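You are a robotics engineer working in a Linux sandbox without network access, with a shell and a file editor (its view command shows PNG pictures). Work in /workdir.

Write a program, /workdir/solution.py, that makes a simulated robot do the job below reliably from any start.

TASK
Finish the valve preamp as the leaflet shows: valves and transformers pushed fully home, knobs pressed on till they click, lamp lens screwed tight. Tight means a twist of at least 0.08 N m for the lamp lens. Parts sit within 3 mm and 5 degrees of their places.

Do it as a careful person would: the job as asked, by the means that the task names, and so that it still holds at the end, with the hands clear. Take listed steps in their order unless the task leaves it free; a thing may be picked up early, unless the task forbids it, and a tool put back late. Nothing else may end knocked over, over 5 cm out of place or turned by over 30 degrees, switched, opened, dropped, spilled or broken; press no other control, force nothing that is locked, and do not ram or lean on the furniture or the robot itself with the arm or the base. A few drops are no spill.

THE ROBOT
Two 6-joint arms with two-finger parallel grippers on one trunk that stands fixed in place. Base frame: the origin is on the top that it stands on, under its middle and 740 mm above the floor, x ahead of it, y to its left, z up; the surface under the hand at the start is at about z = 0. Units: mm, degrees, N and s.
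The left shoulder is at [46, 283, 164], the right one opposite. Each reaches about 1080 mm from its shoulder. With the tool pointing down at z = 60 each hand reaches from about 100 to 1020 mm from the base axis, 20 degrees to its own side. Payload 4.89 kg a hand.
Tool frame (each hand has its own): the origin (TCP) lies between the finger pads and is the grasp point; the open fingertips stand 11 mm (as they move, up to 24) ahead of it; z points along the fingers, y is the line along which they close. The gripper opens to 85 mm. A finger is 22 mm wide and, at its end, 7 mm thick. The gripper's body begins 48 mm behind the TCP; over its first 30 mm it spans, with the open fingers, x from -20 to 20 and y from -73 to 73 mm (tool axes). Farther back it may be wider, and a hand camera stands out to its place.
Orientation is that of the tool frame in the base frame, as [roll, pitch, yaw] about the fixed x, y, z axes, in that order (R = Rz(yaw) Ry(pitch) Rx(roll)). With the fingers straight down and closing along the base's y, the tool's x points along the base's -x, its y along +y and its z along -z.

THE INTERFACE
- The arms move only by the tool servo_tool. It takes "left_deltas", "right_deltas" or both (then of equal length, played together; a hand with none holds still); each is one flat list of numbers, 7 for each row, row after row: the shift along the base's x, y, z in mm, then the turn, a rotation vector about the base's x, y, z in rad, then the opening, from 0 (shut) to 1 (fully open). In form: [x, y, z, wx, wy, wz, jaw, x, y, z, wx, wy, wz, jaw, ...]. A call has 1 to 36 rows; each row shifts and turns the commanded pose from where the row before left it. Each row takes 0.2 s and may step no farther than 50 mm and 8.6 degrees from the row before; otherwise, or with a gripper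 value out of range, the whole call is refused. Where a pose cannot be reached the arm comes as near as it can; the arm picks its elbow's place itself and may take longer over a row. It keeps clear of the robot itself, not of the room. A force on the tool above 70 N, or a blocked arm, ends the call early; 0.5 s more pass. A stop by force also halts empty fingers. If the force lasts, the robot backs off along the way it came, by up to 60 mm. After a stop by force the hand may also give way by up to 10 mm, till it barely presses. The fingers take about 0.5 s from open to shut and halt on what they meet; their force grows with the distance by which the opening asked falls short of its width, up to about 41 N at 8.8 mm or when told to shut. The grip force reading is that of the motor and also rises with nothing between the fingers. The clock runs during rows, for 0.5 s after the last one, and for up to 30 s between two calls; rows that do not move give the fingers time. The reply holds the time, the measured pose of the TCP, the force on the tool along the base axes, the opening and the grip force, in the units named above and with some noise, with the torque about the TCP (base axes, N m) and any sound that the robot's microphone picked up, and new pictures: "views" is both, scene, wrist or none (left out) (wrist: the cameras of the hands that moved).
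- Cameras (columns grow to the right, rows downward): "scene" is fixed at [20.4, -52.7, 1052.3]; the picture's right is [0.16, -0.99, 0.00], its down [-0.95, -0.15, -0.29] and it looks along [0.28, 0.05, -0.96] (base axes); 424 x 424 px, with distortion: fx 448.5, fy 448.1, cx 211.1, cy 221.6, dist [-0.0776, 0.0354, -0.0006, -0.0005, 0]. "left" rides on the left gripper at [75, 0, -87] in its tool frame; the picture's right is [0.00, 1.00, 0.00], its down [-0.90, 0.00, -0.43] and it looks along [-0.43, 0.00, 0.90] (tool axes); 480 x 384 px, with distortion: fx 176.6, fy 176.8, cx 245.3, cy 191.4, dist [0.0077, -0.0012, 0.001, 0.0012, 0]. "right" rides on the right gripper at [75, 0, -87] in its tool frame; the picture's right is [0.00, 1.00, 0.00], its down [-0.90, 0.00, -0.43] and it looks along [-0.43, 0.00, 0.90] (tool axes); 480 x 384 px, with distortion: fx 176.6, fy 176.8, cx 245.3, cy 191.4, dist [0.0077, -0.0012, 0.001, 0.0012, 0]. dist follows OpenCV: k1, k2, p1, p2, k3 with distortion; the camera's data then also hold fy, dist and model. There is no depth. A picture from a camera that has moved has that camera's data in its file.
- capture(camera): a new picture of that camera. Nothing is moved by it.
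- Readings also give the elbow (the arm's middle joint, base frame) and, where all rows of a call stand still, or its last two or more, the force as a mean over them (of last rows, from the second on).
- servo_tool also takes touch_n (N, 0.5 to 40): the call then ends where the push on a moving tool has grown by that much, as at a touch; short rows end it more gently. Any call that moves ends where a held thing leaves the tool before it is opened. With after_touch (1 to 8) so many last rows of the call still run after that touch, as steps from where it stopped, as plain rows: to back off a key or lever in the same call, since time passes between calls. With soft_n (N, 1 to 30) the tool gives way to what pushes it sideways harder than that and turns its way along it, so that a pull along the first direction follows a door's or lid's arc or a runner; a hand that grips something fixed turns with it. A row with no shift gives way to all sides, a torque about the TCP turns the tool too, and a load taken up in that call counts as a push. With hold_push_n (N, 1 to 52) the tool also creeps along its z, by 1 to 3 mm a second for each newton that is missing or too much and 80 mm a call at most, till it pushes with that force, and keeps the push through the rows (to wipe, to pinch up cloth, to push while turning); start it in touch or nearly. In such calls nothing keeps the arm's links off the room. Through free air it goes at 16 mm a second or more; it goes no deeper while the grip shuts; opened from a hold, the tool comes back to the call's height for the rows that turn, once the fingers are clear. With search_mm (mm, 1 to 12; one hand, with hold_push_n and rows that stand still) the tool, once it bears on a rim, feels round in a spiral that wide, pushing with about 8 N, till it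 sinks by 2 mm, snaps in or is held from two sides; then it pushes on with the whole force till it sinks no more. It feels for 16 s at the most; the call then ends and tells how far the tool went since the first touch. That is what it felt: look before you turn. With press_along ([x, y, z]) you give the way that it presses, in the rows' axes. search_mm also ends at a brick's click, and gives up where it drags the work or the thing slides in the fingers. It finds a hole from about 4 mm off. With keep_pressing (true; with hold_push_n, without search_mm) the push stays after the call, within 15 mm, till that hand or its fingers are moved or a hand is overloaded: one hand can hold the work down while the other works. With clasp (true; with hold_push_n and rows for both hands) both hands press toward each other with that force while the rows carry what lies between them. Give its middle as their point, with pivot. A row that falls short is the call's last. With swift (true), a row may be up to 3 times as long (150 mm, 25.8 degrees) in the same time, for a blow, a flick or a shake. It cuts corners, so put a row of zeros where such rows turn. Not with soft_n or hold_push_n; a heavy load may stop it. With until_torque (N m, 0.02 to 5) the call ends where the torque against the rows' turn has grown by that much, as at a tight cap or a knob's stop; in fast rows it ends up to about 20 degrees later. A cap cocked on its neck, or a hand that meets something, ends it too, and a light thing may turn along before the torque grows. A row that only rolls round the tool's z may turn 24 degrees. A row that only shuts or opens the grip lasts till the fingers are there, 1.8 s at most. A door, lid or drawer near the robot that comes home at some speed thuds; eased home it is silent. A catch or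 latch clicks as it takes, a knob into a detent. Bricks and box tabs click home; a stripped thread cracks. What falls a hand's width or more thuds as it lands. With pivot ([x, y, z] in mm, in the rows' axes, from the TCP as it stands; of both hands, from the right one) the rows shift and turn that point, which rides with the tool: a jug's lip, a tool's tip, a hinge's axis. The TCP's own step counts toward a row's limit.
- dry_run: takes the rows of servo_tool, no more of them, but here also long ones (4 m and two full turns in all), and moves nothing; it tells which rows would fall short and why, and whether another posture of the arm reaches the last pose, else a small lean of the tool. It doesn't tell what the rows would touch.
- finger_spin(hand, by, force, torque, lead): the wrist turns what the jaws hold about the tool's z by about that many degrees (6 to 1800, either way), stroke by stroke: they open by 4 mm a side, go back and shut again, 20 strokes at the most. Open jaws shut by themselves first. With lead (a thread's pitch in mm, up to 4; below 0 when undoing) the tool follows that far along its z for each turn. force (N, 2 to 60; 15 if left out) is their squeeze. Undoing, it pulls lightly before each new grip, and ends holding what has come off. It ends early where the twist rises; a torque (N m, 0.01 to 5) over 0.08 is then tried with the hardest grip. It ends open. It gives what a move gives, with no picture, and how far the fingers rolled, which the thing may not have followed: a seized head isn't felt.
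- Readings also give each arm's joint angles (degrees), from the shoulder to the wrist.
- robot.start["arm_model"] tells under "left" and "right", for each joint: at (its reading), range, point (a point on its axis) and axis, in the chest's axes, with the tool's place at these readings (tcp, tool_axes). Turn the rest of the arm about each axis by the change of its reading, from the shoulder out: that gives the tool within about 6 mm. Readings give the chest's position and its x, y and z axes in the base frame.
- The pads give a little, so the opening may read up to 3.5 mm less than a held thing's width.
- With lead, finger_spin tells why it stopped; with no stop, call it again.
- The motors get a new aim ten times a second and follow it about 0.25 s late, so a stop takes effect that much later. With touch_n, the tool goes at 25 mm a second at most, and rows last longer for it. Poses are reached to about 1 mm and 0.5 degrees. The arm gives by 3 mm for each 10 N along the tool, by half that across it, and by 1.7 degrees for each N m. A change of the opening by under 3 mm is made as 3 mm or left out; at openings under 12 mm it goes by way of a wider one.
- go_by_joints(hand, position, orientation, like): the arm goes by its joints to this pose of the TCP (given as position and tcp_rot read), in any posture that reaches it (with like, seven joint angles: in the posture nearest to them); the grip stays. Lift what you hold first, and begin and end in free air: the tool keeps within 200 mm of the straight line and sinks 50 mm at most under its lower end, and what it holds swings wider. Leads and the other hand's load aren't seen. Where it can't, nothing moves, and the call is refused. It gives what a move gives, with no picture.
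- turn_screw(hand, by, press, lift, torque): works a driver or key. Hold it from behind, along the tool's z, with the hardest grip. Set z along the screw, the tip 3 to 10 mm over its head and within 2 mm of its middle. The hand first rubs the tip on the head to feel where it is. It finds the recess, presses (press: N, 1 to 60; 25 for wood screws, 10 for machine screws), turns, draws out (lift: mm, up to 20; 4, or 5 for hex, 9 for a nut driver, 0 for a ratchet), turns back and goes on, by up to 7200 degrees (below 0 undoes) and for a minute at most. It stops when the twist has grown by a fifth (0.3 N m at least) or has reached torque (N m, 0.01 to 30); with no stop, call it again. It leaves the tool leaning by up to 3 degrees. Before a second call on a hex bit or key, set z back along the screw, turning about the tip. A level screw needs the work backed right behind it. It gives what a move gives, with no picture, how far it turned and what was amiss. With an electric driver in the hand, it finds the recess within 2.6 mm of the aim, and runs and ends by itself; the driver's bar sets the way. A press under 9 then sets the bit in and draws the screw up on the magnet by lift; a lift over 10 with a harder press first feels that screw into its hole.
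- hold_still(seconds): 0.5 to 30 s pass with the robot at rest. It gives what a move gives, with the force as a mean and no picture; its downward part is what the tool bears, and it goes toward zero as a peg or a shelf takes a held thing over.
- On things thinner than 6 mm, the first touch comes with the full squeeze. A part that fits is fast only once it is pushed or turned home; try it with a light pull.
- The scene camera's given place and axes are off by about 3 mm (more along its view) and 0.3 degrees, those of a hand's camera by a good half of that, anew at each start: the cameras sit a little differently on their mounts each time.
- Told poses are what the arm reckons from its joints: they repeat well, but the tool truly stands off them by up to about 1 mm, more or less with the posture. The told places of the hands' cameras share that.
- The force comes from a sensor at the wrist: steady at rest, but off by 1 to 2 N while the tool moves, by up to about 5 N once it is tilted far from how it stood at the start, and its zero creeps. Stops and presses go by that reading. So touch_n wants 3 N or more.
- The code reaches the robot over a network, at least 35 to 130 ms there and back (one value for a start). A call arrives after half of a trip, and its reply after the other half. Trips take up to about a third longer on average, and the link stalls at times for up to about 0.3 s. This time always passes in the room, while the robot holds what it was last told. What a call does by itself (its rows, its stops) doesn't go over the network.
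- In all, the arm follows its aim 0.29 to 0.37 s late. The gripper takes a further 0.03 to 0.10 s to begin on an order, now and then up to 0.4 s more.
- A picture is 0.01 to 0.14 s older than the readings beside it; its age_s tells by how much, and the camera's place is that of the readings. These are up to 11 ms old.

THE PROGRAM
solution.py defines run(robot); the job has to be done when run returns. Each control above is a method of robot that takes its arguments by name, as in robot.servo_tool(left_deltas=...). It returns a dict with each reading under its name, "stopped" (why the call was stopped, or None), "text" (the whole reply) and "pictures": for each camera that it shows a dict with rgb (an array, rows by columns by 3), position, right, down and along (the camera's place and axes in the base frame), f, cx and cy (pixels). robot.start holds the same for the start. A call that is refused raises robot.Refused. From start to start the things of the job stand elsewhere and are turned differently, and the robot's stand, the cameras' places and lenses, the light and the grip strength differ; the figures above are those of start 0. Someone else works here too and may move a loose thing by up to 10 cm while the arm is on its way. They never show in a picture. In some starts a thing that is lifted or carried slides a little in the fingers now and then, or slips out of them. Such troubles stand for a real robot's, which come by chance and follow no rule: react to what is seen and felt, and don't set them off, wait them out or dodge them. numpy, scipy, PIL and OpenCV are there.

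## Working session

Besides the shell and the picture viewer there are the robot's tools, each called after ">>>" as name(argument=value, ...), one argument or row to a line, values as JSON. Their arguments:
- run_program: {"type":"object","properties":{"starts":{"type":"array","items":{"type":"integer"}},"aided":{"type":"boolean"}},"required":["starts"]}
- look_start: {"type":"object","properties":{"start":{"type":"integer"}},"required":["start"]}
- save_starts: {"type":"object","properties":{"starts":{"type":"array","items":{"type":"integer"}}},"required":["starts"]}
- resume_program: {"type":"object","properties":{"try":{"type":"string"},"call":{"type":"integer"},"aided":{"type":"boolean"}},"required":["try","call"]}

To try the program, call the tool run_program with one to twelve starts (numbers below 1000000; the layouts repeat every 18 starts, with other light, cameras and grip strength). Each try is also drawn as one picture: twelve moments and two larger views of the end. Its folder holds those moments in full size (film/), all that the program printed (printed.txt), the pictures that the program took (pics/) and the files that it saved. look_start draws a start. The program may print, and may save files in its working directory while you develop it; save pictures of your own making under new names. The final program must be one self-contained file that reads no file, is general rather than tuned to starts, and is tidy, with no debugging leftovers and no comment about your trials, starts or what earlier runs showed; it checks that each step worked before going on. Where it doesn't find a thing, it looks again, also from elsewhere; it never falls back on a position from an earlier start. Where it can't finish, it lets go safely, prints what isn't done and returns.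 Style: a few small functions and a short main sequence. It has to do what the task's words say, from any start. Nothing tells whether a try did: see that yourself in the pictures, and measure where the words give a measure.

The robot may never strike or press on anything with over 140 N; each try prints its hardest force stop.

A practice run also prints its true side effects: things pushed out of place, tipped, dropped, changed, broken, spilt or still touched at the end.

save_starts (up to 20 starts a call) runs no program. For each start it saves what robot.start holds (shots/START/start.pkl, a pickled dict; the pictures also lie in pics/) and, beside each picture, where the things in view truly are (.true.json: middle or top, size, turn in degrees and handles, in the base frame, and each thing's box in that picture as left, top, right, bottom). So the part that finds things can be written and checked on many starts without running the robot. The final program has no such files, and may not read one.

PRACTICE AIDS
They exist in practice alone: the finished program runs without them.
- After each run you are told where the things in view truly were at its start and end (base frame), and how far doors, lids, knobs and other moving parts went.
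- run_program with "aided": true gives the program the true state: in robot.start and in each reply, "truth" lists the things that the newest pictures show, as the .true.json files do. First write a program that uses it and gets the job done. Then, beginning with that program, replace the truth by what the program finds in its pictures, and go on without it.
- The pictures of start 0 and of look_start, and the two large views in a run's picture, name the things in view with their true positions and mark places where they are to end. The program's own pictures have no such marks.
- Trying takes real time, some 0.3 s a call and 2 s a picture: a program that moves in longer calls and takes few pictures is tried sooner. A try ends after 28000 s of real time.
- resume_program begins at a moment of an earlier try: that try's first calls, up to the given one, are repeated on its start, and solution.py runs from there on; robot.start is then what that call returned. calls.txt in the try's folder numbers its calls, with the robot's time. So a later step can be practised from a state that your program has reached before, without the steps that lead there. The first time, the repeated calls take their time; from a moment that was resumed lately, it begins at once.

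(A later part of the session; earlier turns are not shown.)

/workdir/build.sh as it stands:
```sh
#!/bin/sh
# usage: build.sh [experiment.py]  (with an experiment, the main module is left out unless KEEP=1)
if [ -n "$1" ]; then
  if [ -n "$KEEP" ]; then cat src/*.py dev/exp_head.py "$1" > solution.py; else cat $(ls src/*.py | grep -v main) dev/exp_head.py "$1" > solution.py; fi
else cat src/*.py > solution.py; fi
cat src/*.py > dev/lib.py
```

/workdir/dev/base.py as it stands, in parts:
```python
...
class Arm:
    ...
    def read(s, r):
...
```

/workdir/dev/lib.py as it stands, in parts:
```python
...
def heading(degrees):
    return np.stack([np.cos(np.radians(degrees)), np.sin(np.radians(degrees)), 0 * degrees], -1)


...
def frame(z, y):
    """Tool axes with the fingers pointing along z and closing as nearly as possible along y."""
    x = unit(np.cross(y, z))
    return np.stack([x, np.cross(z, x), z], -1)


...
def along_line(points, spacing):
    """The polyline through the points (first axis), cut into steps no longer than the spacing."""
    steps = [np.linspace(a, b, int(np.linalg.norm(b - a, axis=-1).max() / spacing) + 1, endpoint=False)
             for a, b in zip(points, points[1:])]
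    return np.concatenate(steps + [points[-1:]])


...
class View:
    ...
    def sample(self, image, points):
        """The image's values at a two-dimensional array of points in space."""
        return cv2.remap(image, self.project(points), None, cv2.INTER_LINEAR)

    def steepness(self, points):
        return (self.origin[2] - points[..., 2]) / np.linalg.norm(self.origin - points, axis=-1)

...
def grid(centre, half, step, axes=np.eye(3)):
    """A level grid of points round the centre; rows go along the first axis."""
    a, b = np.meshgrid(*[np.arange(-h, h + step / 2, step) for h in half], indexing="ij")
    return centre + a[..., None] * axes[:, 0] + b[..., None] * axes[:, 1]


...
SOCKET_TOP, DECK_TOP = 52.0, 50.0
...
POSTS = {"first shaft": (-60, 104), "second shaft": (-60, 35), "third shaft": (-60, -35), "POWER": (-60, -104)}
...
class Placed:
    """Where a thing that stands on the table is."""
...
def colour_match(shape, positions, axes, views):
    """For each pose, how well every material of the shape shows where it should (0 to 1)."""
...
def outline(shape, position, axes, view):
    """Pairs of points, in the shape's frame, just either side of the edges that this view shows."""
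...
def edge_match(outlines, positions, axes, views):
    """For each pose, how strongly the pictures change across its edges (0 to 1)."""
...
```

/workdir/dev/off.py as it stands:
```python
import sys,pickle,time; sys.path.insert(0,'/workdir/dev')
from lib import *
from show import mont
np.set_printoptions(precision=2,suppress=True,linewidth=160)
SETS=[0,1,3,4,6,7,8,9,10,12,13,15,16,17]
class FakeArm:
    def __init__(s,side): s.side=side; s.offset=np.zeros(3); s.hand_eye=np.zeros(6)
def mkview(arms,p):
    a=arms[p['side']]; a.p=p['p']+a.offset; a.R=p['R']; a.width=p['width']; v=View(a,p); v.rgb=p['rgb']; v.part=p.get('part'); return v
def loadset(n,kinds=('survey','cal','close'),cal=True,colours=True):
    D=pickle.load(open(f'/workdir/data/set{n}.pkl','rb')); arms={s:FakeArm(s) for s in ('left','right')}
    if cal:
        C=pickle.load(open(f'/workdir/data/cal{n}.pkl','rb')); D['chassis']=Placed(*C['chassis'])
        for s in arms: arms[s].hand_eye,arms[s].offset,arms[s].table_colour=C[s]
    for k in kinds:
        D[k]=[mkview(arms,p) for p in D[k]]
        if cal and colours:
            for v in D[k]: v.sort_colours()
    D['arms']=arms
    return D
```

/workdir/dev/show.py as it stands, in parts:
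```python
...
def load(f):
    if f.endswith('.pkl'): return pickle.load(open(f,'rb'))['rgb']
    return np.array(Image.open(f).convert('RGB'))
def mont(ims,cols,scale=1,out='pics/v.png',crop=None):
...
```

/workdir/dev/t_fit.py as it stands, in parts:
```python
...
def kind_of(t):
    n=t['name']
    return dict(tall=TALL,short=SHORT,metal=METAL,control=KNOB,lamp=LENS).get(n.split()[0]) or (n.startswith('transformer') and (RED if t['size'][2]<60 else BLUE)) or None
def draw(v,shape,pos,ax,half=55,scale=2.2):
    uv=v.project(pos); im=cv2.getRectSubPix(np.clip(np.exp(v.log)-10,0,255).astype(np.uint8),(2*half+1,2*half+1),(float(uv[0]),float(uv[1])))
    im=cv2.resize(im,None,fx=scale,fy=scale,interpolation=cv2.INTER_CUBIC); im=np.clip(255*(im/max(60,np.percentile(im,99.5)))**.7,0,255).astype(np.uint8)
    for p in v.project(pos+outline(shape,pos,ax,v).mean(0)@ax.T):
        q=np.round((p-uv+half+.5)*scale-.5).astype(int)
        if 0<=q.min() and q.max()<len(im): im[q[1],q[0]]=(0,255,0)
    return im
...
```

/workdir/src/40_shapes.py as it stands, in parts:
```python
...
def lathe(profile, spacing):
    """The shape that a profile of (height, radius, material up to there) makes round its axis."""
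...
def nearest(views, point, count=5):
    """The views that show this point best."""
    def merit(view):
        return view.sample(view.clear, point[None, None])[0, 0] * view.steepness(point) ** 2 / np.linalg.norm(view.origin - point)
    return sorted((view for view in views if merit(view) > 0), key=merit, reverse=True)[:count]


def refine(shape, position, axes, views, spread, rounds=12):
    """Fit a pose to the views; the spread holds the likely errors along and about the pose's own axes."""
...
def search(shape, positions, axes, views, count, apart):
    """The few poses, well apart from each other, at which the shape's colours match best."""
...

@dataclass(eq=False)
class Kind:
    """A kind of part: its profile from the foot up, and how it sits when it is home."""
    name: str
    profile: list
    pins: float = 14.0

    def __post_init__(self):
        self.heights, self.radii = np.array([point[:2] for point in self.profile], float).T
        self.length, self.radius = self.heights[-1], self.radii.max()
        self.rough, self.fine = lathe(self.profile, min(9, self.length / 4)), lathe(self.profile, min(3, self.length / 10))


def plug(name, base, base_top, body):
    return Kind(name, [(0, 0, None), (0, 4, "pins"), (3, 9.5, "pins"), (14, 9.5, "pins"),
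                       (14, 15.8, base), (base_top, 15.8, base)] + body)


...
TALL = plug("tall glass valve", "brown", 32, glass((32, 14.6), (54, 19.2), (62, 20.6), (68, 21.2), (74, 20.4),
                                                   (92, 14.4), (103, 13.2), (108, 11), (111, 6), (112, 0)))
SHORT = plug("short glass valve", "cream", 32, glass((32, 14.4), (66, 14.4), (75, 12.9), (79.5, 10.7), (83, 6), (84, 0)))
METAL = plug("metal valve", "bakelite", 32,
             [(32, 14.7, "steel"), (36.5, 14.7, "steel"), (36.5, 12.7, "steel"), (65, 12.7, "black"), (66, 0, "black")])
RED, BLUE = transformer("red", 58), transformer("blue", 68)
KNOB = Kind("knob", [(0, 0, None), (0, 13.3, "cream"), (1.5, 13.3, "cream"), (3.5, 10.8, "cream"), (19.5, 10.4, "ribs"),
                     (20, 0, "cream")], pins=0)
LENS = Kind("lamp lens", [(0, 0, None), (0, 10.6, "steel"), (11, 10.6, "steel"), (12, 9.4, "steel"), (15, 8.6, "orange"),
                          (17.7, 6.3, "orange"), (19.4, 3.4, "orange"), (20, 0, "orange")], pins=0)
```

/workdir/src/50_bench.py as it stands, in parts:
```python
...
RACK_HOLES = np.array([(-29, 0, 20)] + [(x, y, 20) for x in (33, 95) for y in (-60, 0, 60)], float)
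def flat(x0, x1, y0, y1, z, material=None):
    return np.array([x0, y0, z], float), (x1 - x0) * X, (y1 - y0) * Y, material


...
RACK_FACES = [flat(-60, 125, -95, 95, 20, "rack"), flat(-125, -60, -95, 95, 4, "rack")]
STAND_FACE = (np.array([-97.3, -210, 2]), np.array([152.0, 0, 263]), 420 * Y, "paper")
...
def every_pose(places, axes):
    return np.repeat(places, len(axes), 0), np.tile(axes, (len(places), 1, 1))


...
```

View /workdir/pics/v.png

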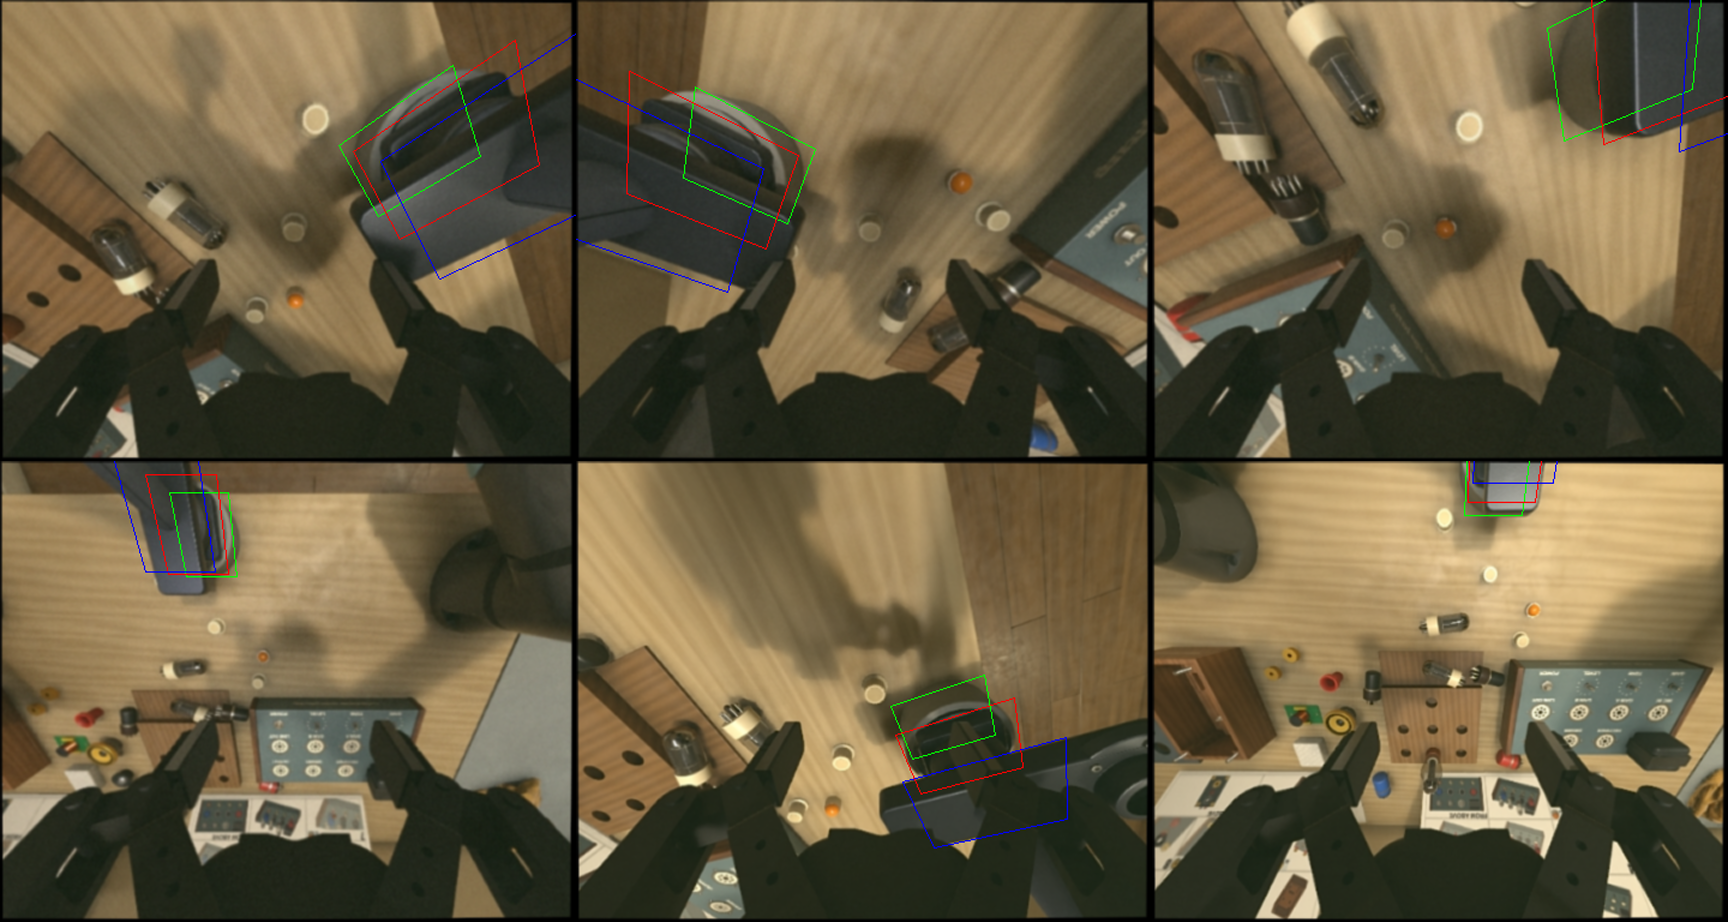

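```bash
cd /workdir && python3 - <<'EOF'
s=open('src/40_shapes.py').read()
old=s[s.index("@dataclass(eq=False)\nclass Kind"):s.index("def plug(")]
new='''@dataclass(eq=False)
class Kind:
    """A kind of part, given by its profile from the foot up."""
    name: str
    profile: list
    pins: float = 14.0

    def __post_init__(self):
        self.heights, self.radii = np.array([point[:2] for point in self.profile], float).T
        self.length, self.radius = self.heights[-1], self.radii.max()
        self.rough, self.fine = lathe(self.profile, min(9, self.length / 4)), lathe(self.profile, min(3, self.length / 10))
        self.section = along_line(np.c_[self.heights - self.length / 2, self.radii], 0.7)
        self.skin = np.concatenate([radius * heading(np.arange(0, 360, 2.0)) + height * Z for height, radius in self.section])


'''
s=s.replace(old,new)
open('src/40_shapes.py','w').write(s)
EOF
cat >> src/50_bench.py <<'EOF'


def sheet(face):
    """Points less than a millimetre apart on a flat face."""
    corner, first, second, _ = face
    a, b = (np.linspace(0 * side, side, int(np.linalg.norm(side[:2]) / 0.7) + 2) for side in (first, second))
    return (corner + a[:, None] + b).reshape(-1, 3).astype(np.float32)


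def sheets(*faces):
    return np.concatenate([sheet(face) for face in faces])


CHASSIS_TOPS = sheets(flat(-92, 92, -149, 149, SOCKET_TOP), flat(-92, 92, -157, -148, 54), flat(-92, 92, 148, 157, 54),
                      flat(22, 88, 72, 143, 104), *[flat(x - 4, x + 4, y - 4, y + 4, 67) for x, y in POSTS.values()])
RACK_TOPS = sheets(*RACK_FACES)
STAND_TOPS = sheets(STAND_FACE, flat(54, 96, -210, 210, 265))
ROBOT_TOPS = sheets(flat(-150, 72, -32, 32, 100), flat(-48, 48, -48, 48, 40), flat(-100, 25, -40, 40, 1100),
                    flat(-15, 135, 345, 495, 250), flat(-15, 135, -495, -345, 250))


class Relief:
    """The height of everything on the bench, one cell a millimetre."""
    CORNER, SIZE = np.array([-250, -900]), np.array([1200, 1800])

    def __init__(self, heights=None):
        self.heights = np.zeros(self.SIZE, np.float32) if heights is None else heights
        self.wider = {0: self}

    def cells(self, points):
        return tuple(np.moveaxis(np.clip(points[..., :2] - self.CORNER + 0.5, 0, self.SIZE - 1).astype(int), -1, 0))

    def at(self, points):
        return self.heights[self.cells(points)]

    def plus(self, *clouds):
        heights = self.heights.copy()
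        for points in clouds:
            np.maximum.at(heights, self.cells(points), points[:, 2].astype(np.float32))
        return Relief(heights)

    def widened(self, margin):
        if margin not in self.wider:
            disc = np.linalg.norm(grid(0, (margin, margin), 1), axis=-1) <= (margin + 0.3 if margin < 12 else np.inf)
            self.wider[margin] = Relief(cv2.dilate(self.heights, disc.astype(np.uint8)))
        return self.wider[margin]

    def headroom(self, points, margin):
        """How far the points (last axis but one) stay above everything within the margin."""
        return (points[..., 2] - self.widened(margin).at(points)).min(-1)


@dataclass(eq=False)
class Part:
    kind: Kind
    position: np.ndarray
    axes: np.ndarray
    score: float = 0.0

    @property
    def axis(self):
        return self.axes[:, 2]

    @property
    def skin(self):
        return self.position + self.kind.skin @ self.axes.T

    def overlaps(self, other):
        mine, theirs = (part.position + part.axis * np.linspace(-0.3, 0.3, 9)[:, None] * part.kind.length for part in (self, other))
        return np.linalg.norm(mine[:, None] - theirs, axis=-1).min() < 0.65 * (self.kind.radius + other.kind.radius)


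UPRIGHT = np.eye(3)
LYING = np.array([frame(heading(h), Z) for h in np.arange(0.0, 360, 15)])


def fit_part(kind, position, axes, views, spread=3):
    """Fit a part to the views that show it best; one that stands stays upright."""
    standing = abs(axes[2, 2]) > 0.95
    position, axes, colour, edge = refine(kind.fine, position, axes, nearest(views, position),
                                          (spread, spread, 0, 0, 0, 0) if standing else (spread,) * 3 + (2 * spread, 2 * spread, 0))
    part = Part(kind, position, axes, colour * edge)
    part.info = colour, edge
    return part


def resting_poses(kind, views, ground, rack, middle, half):
    """The poses in this area in which a part of this kind might rest."""
    places = grid(np.r_[middle[:2], 0], half, 8 if kind.pins else 4)
    places[..., 2] = ground.at(places)
    evidence, weights = 0, 1e-9
    for view in views:
        weight = view.sample(view.clear, places) * view.steepness(places) ** 12
        shows = view.shows[..., np.unique(kind.rough.materials)].max(-1).astype(np.float32)
        evidence, weights = evidence + weight * view.sample(shows, places + kind.radius * Z), weights + weight
    places = places[(evidence / weights > 0.4) & (places[..., 2] < 30)]
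    if not kind.pins:
        return every_pose(places + kind.length / 2 * Z, UPRIGHT[None])
    lying = every_pose(places + 17 * Z, LYING)
    racked = every_pose(rack.at(RACK_HOLES) + (kind.length / 2 - kind.pins) * Z, UPRIGHT[None])
    return [np.concatenate(pair) for pair in zip(lying, racked)]
EOF
./build.sh; cat > dev/t_det.py <<'EOF'
from off import *
from t_fit import kind_of
NEED={TALL:1,SHORT:2,METAL:2,RED:1,BLUE:1,KNOB:3,LENS:1}
def furniture(D):
    T=D['truth']; P=lambda x:Placed(np.r_[x['centre'][:2],0.],x['yaw']+90.)
    rack=P([x for x in T if 'rack' in x['name']][0]); st=[P(x) for x in T if 'leaf' in x['name']][:2]
    return rack,st,Relief().plus(D['chassis'].at(CHASSIS_TOPS),rack.at(RACK_TOPS),ROBOT_TOPS,*[s.at(STAND_TOPS) for s in st])
if __name__=='__main__':
  res=[]
  for n in [int(a) for a in sys.argv[2:]]:
    D=loadset(n,('survey',)); V=D['survey']; rack,st,ground=furniture(D)
    for k,c in NEED.items():
        t=time.time(); poses=resting_poses(k,V,ground,rack,(370,-20),(350,400))
        S=search(k.rough,*poses,V,c+3,25); t1=time.time()-t
        F=[fit_part(k,p,a,V,4) for p,a in S]
        T=[x for x in D['truth'] if kind_of(x) is k]
        E=[min(np.linalg.norm(f.position-x['centre']) for x in T) for f in F]
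        print(n,k.name[:5],len(poses[0]),'%.1f %.1f'%(t1,time.time()-t),' | '.join('%s%.2f %.2f e%.0f'%('*' if e<6 else ' ',*f.info,e) for f,e in zip(F,E)),flush=True)
        res+=[(n,k.name,f.position,f.axes,f.info,e) for f,e in zip(F,E)]
  pickle.dump(res,open(f'data/det{sys.argv[1]}.pkl','wb'))
EOF
(OMP_NUM_THREADS=1 python3 dev/t_det.py a 0 1 3 4 6 7 8 > /tmp/a.txt 2>&1 & OMP_NUM_THREADS=1 python3 dev/t_det.py b 9 10 12 13 15 16 17 > /tmp/b.txt 2>&1; wait); sort -k2,2 -s /tmp/a.txt /tmp/b.txt
```

```text
0 blue  21775 1.8 3.9 *0.81 0.68 e1 |  0.42 0.56 e16 |  0.54 0.59 e16 | *0.79 0.67 e2
1 blue  24679 1.8 3.9 *0.81 0.65 e1 |  0.59 0.54 e11 |  0.43 0.57 e16 |  0.48 0.57 e15
3 blue  21175 1.5 3.5 *0.70 0.62 e0 |  0.58 0.56 e14 |  0.40 0.46 e20 |  0.48 0.45 e10
4 blue  21391 1.5 3.4 *0.80 0.66 e1 |  0.43 0.58 e16 | *0.65 0.58 e3 |  0.55 0.54 e16
6 blue  30847 1.9 3.7 *0.79 0.62 e2 | *0.75 0.59 e4 |  0.47 0.54 e17 |  0.55 0.49 e10
7 blue  19663 1.4 3.2 *0.82 0.67 e1 | *0.78 0.66 e2 |  0.57 0.53 e6 |  0.45 0.57 e16
8 blue  23191 1.6 3.4 *0.77 0.64 e1 |  0.48 0.57 e16 |  0.41 0.34 e303 | *0.75 0.63 e2
9 blue  23623 1.8 4.0 *0.81 0.66 e1 |  0.69 0.55 e25 |  0.42 0.56 e17 |  0.64 0.49 e18
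10 blue  21271 1.7 3.7 *0.69 0.62 e1 |  0.39 0.53 e22 |  0.44 0.54 e16 |  0.60 0.55 e9
12 blue  21775 1.5 3.2 *0.79 0.63 e1 |  0.65 0.54 e11 |  0.48 0.55 e17 | *0.71 0.58 e4
13 blue  20095 1.4 3.3 *0.80 0.65 e1 |  0.45 0.57 e15 | *0.67 0.56 e4 | *0.66 0.58 e4
15 blue  21391 1.6 3.4 *0.78 0.61 e1 |  0.47 0.36 e32 |  0.46 0.54 e17 | *0.76 0.61 e2
16 blue  21751 1.5 3.3 *0.81 0.70 e1 |  0.49 0.58 e16 |  0.45 0.47 e18 |  0.42 0.51 e18
17 blue  22543 1.5 3.4 *0.78 0.63 e1 |  0.48 0.55 e17 | *0.65 0.56 e4 | *0.73 0.61 e3
0 knob 4935 0.4 2.9 *0.79 0.43 e1 | *0.77 0.41 e1 |  0.71 0.47 e116 |  0.69 0.51 e136 | *0.64 0.40 e1 |  0.65 0.31 e490
1 knob 5705 0.4 2.8 *0.82 0.46 e1 | *0.78 0.40 e1 | *0.74 0.51 e1 |  0.69 0.42 e194 |  0.64 0.20 e265 |  0.66 0.51 e111
3 knob 4743 0.4 2.6  0.69 0.46 e134 |  0.65 0.29 e218 |  0.59 0.42 e242 | *0.63 0.39 e1 |  0.64 0.46 e279 |  0.62 0.25 e247
4 knob 4637 0.4 2.5 *0.78 0.41 e0 | *0.72 0.40 e3 | *0.74 0.37 e1 |  0.64 0.31 e410 |  0.68 0.47 e59 |  0.62 0.28 e377
6 knob 6313 0.4 2.5 *0.70 0.42 e1 |  0.65 0.33 e293 | *0.66 0.40 e1 | *0.62 0.41 e1 |  0.64 0.45 e118 |  0.64 0.31 e255
7 knob 4338 0.3 2.4  0.76 0.44 e174 |  0.70 0.45 e215 | *0.71 0.46 e1 | *0.68 0.41 e1 | *0.71 0.53 e1 |  0.63 0.31 e188
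8 knob 4425 0.3 2.5 *0.78 0.41 e0 |  0.72 0.45 e289 | *0.72 0.52 e1 |  0.66 0.43 e130 | *0.76 0.42 e1 |  0.64 0.29 e285
9 knob 6063 0.5 3.0 *0.74 0.43 e1 |  0.73 0.44 e110 | *0.73 0.51 e0 |  0.68 0.43 e79 |  0.62 0.23 e327 |  0.59 0.22 e370
10 knob 4405 0.4 2.7 *0.74 0.39 e0 | *0.74 0.39 e2 |  0.71 0.42 e107 | *0.67 0.43 e0 |  0.68 0.48 e93 |  0.65 0.29 e321
12 knob 5563 0.4 2.6 *0.80 0.41 e2 | *0.80 0.43 e2 | *0.70 0.49 e1 |  0.70 0.44 e107 |  0.60 0.20 e274 |  0.62 0.19 e293
13 knob 4579 0.4 2.6 *0.77 0.41 e1 | *0.79 0.43 e1 |  0.67 0.45 e157 |  0.64 0.30 e349 |  0.64 0.27 e304 | *0.63 0.43 e0
15 knob 4999 0.4 2.5 *0.77 0.41 e0 | *0.80 0.41 e1 | *0.73 0.40 e1 |  0.70 0.41 e320 |  0.64 0.46 e154 |  0.61 0.26 e411
16 knob 5074 0.4 2.4 *0.71 0.46 e1 | *0.68 0.50 e1 |  0.67 0.41 e150 |  0.67 0.51 e67 |  0.61 0.27 e256 | *0.60 0.40 e1
17 knob 4955 0.4 2.5 *0.79 0.39 e1 | *0.77 0.46 e1 |  0.72 0.43 e167 | *0.74 0.46 e1 |  0.70 0.48 e80 |  0.63 0.29 e160
0 lamp  2817 0.3 1.6 *0.46 0.62 e1 |  0.34 0.54 e396 |  0.38 0.58 e319 |  0.32 0.49 e387
1 lamp  3210 0.3 1.4 *0.53 0.67 e3 |  0.42 0.25 e261 |  0.37 0.48 e107 |  0.43 0.30 e261
3 lamp  2874 0.2 1.3  0.44 0.49 e271 | *0.43 0.61 e0 |  0.38 0.46 e153 |  0.38 0.46 e145
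4 lamp  2876 0.2 1.2  0.46 0.52 e331 | *0.42 0.67 e1 |  0.35 0.54 e89 |  0.35 0.44 e342
6 lamp  4173 0.3 1.3 *0.41 0.59 e1 |  0.35 0.44 e74 |  0.39 0.45 e68 |  0.37 0.46 e89
7 lamp  2572 0.2 1.2 *0.51 0.65 e0 |  0.34 0.54 e406 |  0.34 0.45 e151 |  0.34 0.54 e405
8 lamp  2915 0.2 1.3  0.44 0.48 e119 | *0.46 0.63 e1 |  0.37 0.50 e150 |  0.34 0.49 e167
9 lamp  3107 0.3 1.4 *0.50 0.65 e1 |  0.43 0.29 e299 |  0.34 0.51 e72 |  0.44 0.35 e292
10 lamp  2934 0.2 1.3  0.47 0.42 e469 | *0.46 0.60 e0 |  0.37 0.47 e311 |  0.35 0.46 e321
12 lamp  3040 0.2 1.2  0.42 0.46 e429 | *0.47 0.60 e2 |  0.44 0.29 e480 |  0.40 0.47 e333
13 lamp  2464 0.2 1.3 *0.46 0.66 e0 |  0.33 0.52 e116 |  0.32 0.48 e216 |  0.32 0.51 e135
15 lamp  2995 0.2 1.2  0.47 0.48 e84 | *0.46 0.57 e1 |  0.36 0.46 e104 |  0.37 0.43 e81
16 lamp  2973 0.2 1.2  0.51 0.46 e406 | *0.44 0.63 e1 |  0.34 0.51 e232 |  0.32 0.53 e250
17 lamp  3082 0.2 1.2 *0.49 0.57 e1 |  0.42 0.26 e532 |  0.42 0.31 e532 |  0.35 0.54 e389
0 metal 22543 1.7 4.3  0.82 0.28 e371 |  0.81 0.26 e373 | *0.77 0.58 e1 | *0.74 0.55 e2 |  0.81 0.39 e268
1 metal 25207 1.8 4.1 *0.84 0.60 e0 |  0.72 0.46 e126 |  0.81 0.31 e460 |  0.73 0.42 e325 | *0.84 0.54 e3
3 metal 21487 1.4 3.3 *0.82 0.57 e2 |  0.82 0.31 e391 |  0.80 0.29 e391 |  0.80 0.41 e288 |  0.75 0.30 e381
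4 metal 21799 1.5 3.5  0.81 0.37 e219 |  0.82 0.42 e206 |  0.81 0.31 e198 |  0.77 0.32 e190 | *0.82 0.58 e1
6 metal 31087 1.7 3.8  0.85 0.38 e452 |  0.82 0.42 e470 | *0.75 0.56 e4 |  0.72 0.20 e617 |  0.76 0.16 e640
7 metal 19903 1.3 3.4  0.83 0.40 e125 |  0.82 0.36 e96 | *0.79 0.53 e2 |  0.80 0.42 e90 |  0.80 0.39 e114
8 metal 23239 1.4 3.3 *0.84 0.60 e3 |  0.81 0.33 e472 | *0.78 0.54 e1 |  0.72 0.26 e353 |  0.74 0.24 e354
9 metal 24271 2.0 4.4 *0.81 0.58 e1 | *0.80 0.56 e1 |  0.82 0.30 e228 |  0.77 0.30 e223 |  0.88 0.25 e481
10 metal 21799 1.6 3.8  0.80 0.26 e290 |  0.75 0.29 e290 | *0.80 0.55 e2 |  0.83 0.31 e553 |  0.85 0.26 e557
12 metal 22687 1.4 3.3  0.76 0.29 e229 | *0.76 0.55 e2 |  0.80 0.28 e227 |  0.77 0.42 e28 |  0.79 0.39 e55
13 metal 20647 1.3 3.5 *0.82 0.56 e2 |  0.82 0.44 e28 |  0.80 0.44 e27 |  0.78 0.29 e497 |  0.81 0.29 e501
15 metal 21775 1.5 3.5  0.80 0.26 e414 |  0.81 0.39 e171 |  0.76 0.31 e399 |  0.81 0.40 e238 | *0.80 0.48 e3
16 metal 21919 1.5 3.4  0.86 0.44 e34 | *0.79 0.59 e0 |  0.78 0.30 e121 |  0.76 0.47 e35 |  0.75 0.32 e113
17 metal 22831 1.4 3.3 *0.86 0.53 e2 | *0.81 0.57 e3 |  0.80 0.26 e431 |  0.80 0.27 e434 |  0.79 0.43 e303
0 red t 22159 1.9 4.2 *0.62 0.68 e1 |  0.51 0.52 e29 | *0.48 0.56 e2 | *0.54 0.59 e3
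1 red t 25135 1.7 3.6  0.59 0.49 e19 | *0.64 0.67 e1 |  0.53 0.61 e8 |  0.55 0.47 e18
3 red t 21895 1.4 3.1 *0.58 0.67 e1 |  0.41 0.58 e13 |  0.54 0.57 e11 |  0.36 0.58 e14
4 red t 21967 1.4 3.1  0.58 0.57 e22 | *0.59 0.68 e1 |  0.49 0.57 e15 |  0.55 0.60 e15
6 red t 31183 1.7 3.4 *0.59 0.68 e1 |  0.37 0.34 e448 |  0.39 0.32 e437 |  0.34 0.40 e446
7 red t 20071 1.3 3.0 *0.55 0.66 e1 |  0.37 0.57 e7 |  0.39 0.41 e224 |  0.33 0.56 e12
8 red t 23719 1.4 3.0 *0.52 0.67 e2 |  0.46 0.44 e292 |  0.39 0.37 e335 |  0.38 0.57 e9
9 red t 24007 2.1 4.3 *0.65 0.69 e0 |  0.36 0.55 e7 |  0.39 0.41 e466 |  0.43 0.42 e465
10 red t 21751 1.5 3.4 *0.66 0.67 e1 |  0.41 0.32 e510 |  0.46 0.41 e226 |  0.38 0.34 e494
12 red t 22399 1.3 3.0 *0.54 0.66 e1 |  0.42 0.42 e26 |  0.42 0.36 e160 |  0.35 0.46 e242
13 red t 20431 1.3 3.0 *0.58 0.69 e1 |  0.41 0.42 e83 |  0.37 0.58 e17 |  0.41 0.35 e96
15 red t 21871 1.4 3.2 *0.66 0.69 e1 |  0.40 0.31 e268 |  0.40 0.42 e441 |  0.32 0.35 e413
16 red t 22231 1.5 3.2 *0.66 0.69 e2 |  0.48 0.54 e34 |  0.46 0.32 e271 |  0.49 0.51 e17
17 red t 22975 1.4 3.0 *0.63 0.70 e1 | *0.51 0.62 e5 |  0.35 0.38 e474 |  0.33 0.28 e609
0 short 26431 2.3 5.2  0.79 0.32 e396 |  0.80 0.16 e427 |  0.79 0.36 e298 |  0.80 0.35 e286 | *0.80 0.54 e1
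1 short 30895 2.6 5.0 *0.82 0.56 e3 |  0.79 0.33 e307 |  0.74 0.34 e258 | *0.78 0.55 e3 |  0.77 0.25 e417
3 short 25471 2.0 4.0 *0.83 0.49 e1 |  0.79 0.31 e226 |  0.80 0.35 e123 |  0.79 0.19 e317 |  0.76 0.36 e121
4 short 25495 1.9 4.1  0.83 0.30 e271 |  0.81 0.32 e391 |  0.81 0.35 e299 |  0.81 0.33 e273 |  0.76 0.31 e260
6 short 35863 2.3 4.4  0.85 0.15 e353 |  0.83 0.20 e341 |  0.86 0.20 e358 |  0.85 0.16 e350 |  0.83 0.19 e348
7 short 23623 1.7 3.8 *0.88 0.49 e2 |  0.86 0.40 e34 | *0.85 0.52 e1 |  0.84 0.26 e167 |  0.76 0.38 e44
8 short 26071 1.8 3.8  0.79 0.35 e232 | *0.82 0.49 e0 |  0.77 0.42 e155 |  0.81 0.37 e102 |  0.83 0.42 e107
9 short 31663 3.0 5.7  0.79 0.32 e490 | *0.78 0.52 e1 |  0.76 0.23 e452 |  0.79 0.35 e410 |  0.79 0.28 e388
10 short 24583 1.9 4.3  0.84 0.26 e404 |  0.82 0.34 e299 |  0.80 0.36 e312 |  0.81 0.44 e365 |  0.81 0.17 e420
12 short 29527 2.1 4.1  0.81 0.31 e295 | *0.82 0.51 e3 |  0.78 0.36 e143 |  0.82 0.36 e157 |  0.80 0.34 e221
13 short 25687 2.0 4.2  0.82 0.32 e368 |  0.82 0.44 e307 |  0.83 0.40 e257 |  0.82 0.38 e245 |  0.80 0.31 e406
15 short 27055 2.1 4.2 *0.88 0.48 e1 |  0.82 0.39 e26 |  0.83 0.30 e193 |  0.80 0.36 e81 |  0.80 0.34 e119
16 short 28015 2.1 4.1  0.81 0.31 e350 | *0.81 0.56 e1 | *0.82 0.53 e1 |  0.79 0.39 e282 |  0.78 0.42 e312
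17 short 27247 2.0 4.0  0.81 0.31 e260 |  0.79 0.40 e203 |  0.80 0.37 e163 |  0.83 0.37 e162 | *0.81 0.50 e3
0 tall  21655 2.7 5.6  0.48 0.43 e116 |  0.51 0.30 e498 |  0.49 0.45 e217 |  0.34 0.39 e215
1 tall  26887 3.0 5.5  0.46 0.41 e106 |  0.41 0.45 e175 |  0.43 0.20 e259 |  0.57 0.27 e565
3 tall  21247 2.5 5.0 *0.61 0.52 e0 |  0.46 0.44 e44 |  0.49 0.42 e225 |  0.44 0.44 e143
4 tall  21247 2.3 5.0 *0.73 0.54 e0 |  0.54 0.43 e66 |  0.48 0.35 e48 |  0.49 0.40 e98
6 tall  30199 2.7 4.9  0.47 0.20 e300 |  0.40 0.18 e323 |  0.45 0.24 e441 |  0.51 0.29 e430
7 tall  19591 2.1 4.5  0.52 0.40 e208 |  0.45 0.44 e148 |  0.47 0.42 e115 |  0.41 0.40 e196
8 tall  23143 2.3 4.7 *0.69 0.51 e1 |  0.52 0.44 e309 |  0.46 0.41 e190 |  0.50 0.35 e66
9 tall  25759 3.2 6.1  0.45 0.46 e217 |  0.48 0.44 e116 |  0.41 0.40 e146 |  0.44 0.23 e261
10 tall  21847 2.5 5.2 *0.67 0.49 e1 |  0.54 0.33 e66 |  0.50 0.42 e181 |  0.41 0.38 e252
12 tall  24871 2.6 5.0 *0.69 0.49 e1 |  0.62 0.36 e65 |  0.52 0.35 e57 |  0.45 0.39 e197
13 tall  19231 2.0 4.7  0.43 0.44 e174 |  0.50 0.44 e207 |  0.44 0.42 e113 |  0.42 0.39 e155
15 tall  23263 2.5 5.0 *0.64 0.51 e2 |  0.44 0.38 e354 |  0.48 0.41 e368 |  0.47 0.43 e428
16 tall  23359 2.4 4.8 *0.62 0.52 e0 |  0.46 0.44 e305 |  0.47 0.43 e177 |  0.44 0.45 e137
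17 tall  24007 2.4 4.6  0.50 0.40 e220 |  0.46 0.40 e118 |  0.56 0.31 e564 |  0.45 0.33 e275
```

```bash
cd /workdir && cat > dev/t.py <<'EOF'
from t_det import *
from t_fit import draw
R=pickle.load(open('data/deta.pkl','rb'))
ims=[]
for n in (0,6,4):
    D=loadset(n,('survey',)); V=D['survey']
    for m,name,p,a,info,e in R:
        if m==n and e>20 and name[:5] in ('short','metal','knob'):
            k=[k for k in NEED if k.name==name][0]; im=draw(nearest(V,p)[0],k.fine,p,a,35,3); cv2.putText(im,'%s %d %d'%(name[:5],*p[:2]),(2,12),0,.45,(255,255,0)); ims.append(im)
    if n==0:
        for v in nearest(V,np.array([465,-95,62.]),8): ims.append(draw(v,TALL.fine,np.array([465,-95,62.]),np.eye(3),35,3))
mont(ims,8,1)
EOF
python3 dev/t.py
```

```text
(no output)
```

View /workdir/pics/v.png

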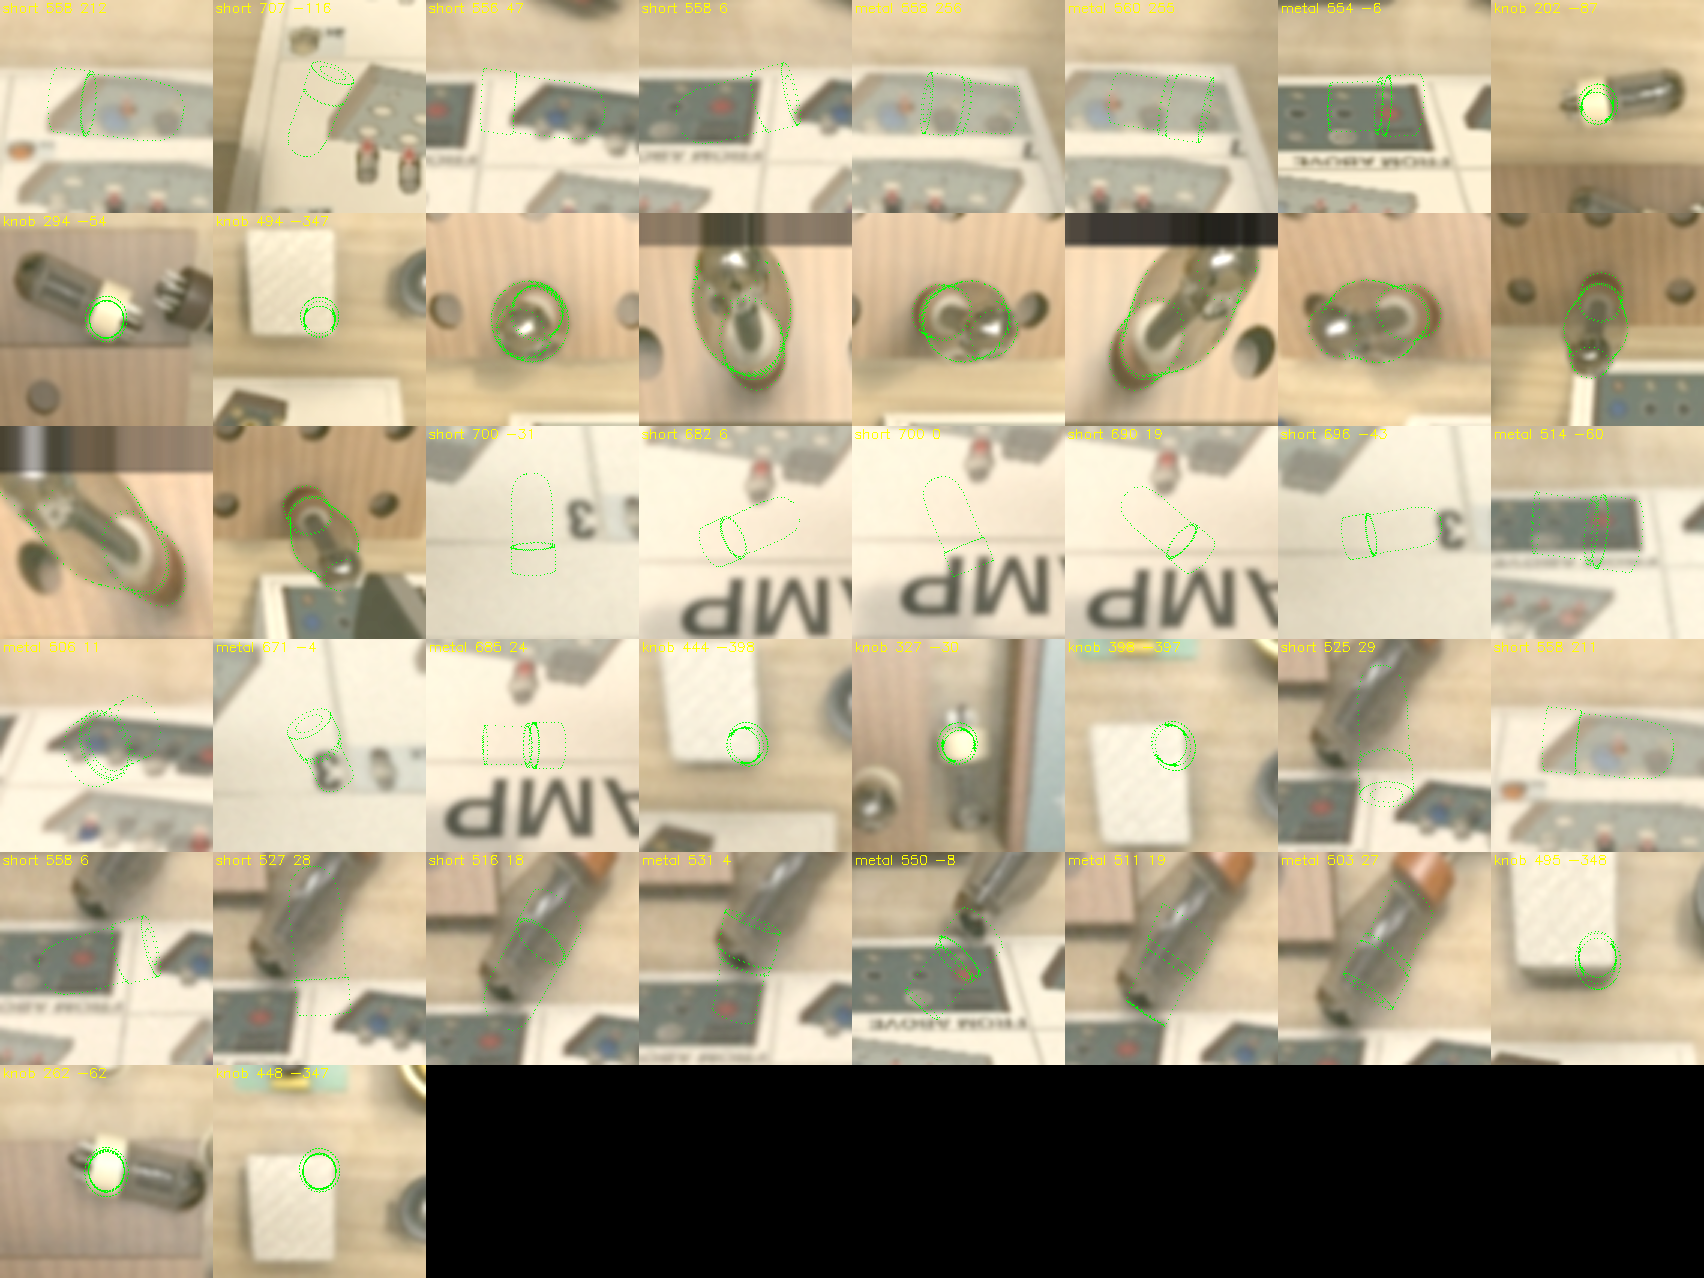

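```bash
cd /workdir && cat > dev/t.py <<'EOF'
from t_det import *
rows=[]
for n in SETS:
    D=loadset(n,('survey',)); V=D['survey']; rack,st,ground=furniture(D)
    for h in rack.at(RACK_HOLES):
        tk=[kind_of(x) for x in D['truth'] if kind_of(x) and x['tilt']<10 and np.hypot(*(h-x['centre'])[:2])<5]
        s=[]
        for k in (TALL,SHORT,METAL,RED,BLUE):
            p=h+(k.length/2-14)*Z; vs=nearest(V,p,6)
            s.append((colour_match(k.fine,p[None],UPRIGHT[None],vs)[0],edge_match([outline(k.fine,p,UPRIGHT,v) for v in vs],p[None],UPRIGHT[None],vs)[0]))
        rows.append((tk[0].name[:5] if tk else '-',n,np.array(s)))
for name,n,s in sorted(rows,key=lambda r:r[0]):
    if name!='-': print(name,n,s[:,0],s[:,1])
E=np.array([s for name,n,s in rows if name=='-']); print('empty max',E.max(0).T, np.percentile(E,90,axis=0).T)
EOF
python3 dev/t.py
```

```text
blue  3 [0.17 0.17 0.24 0.13 0.72] [0.49 0.57 0.51 0.61 0.62]
metal 7 [0.4  0.5  0.79 0.2  0.13] [0.35 0.52 0.52 0.5  0.46]
metal 7 [0.38 0.56 0.74 0.18 0.12] [0.36 0.49 0.51 0.45 0.42]
short 6 [0.17 0.31 0.2  0.06 0.05] [0.27 0.42 0.4  0.36 0.37]
short 12 [0.18 0.39 0.26 0.08 0.06] [0.28 0.45 0.41 0.41 0.41]
short 13 [0.16 0.31 0.23 0.07 0.05] [0.25 0.43 0.41 0.38 0.38]
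tall  0 [0.33 0.19 0.2  0.07 0.05] [0.44 0.37 0.4  0.39 0.38]
tall  1 [0.32 0.21 0.2  0.07 0.04] [0.43 0.37 0.39 0.39 0.37]
tall  6 [0.32 0.17 0.17 0.08 0.05] [0.4  0.33 0.36 0.34 0.32]
tall  7 [0.33 0.2  0.21 0.07 0.05] [0.43 0.37 0.4  0.39 0.38]
tall  9 [0.32 0.2  0.2  0.07 0.05] [0.44 0.38 0.4  0.39 0.37]
tall  13 [0.32 0.18 0.19 0.07 0.05] [0.45 0.38 0.41 0.4  0.39]
tall  17 [0.31 0.21 0.19 0.07 0.04] [0.42 0.35 0.38 0.36 0.34]
empty max [[0.15 0.26 0.19 0.1  0.06]
 [0.25 0.22 0.25 0.2  0.2 ]] [[0.13 0.22 0.17 0.07 0.06]
 [0.22 0.2  0.23 0.19 0.19]]
```

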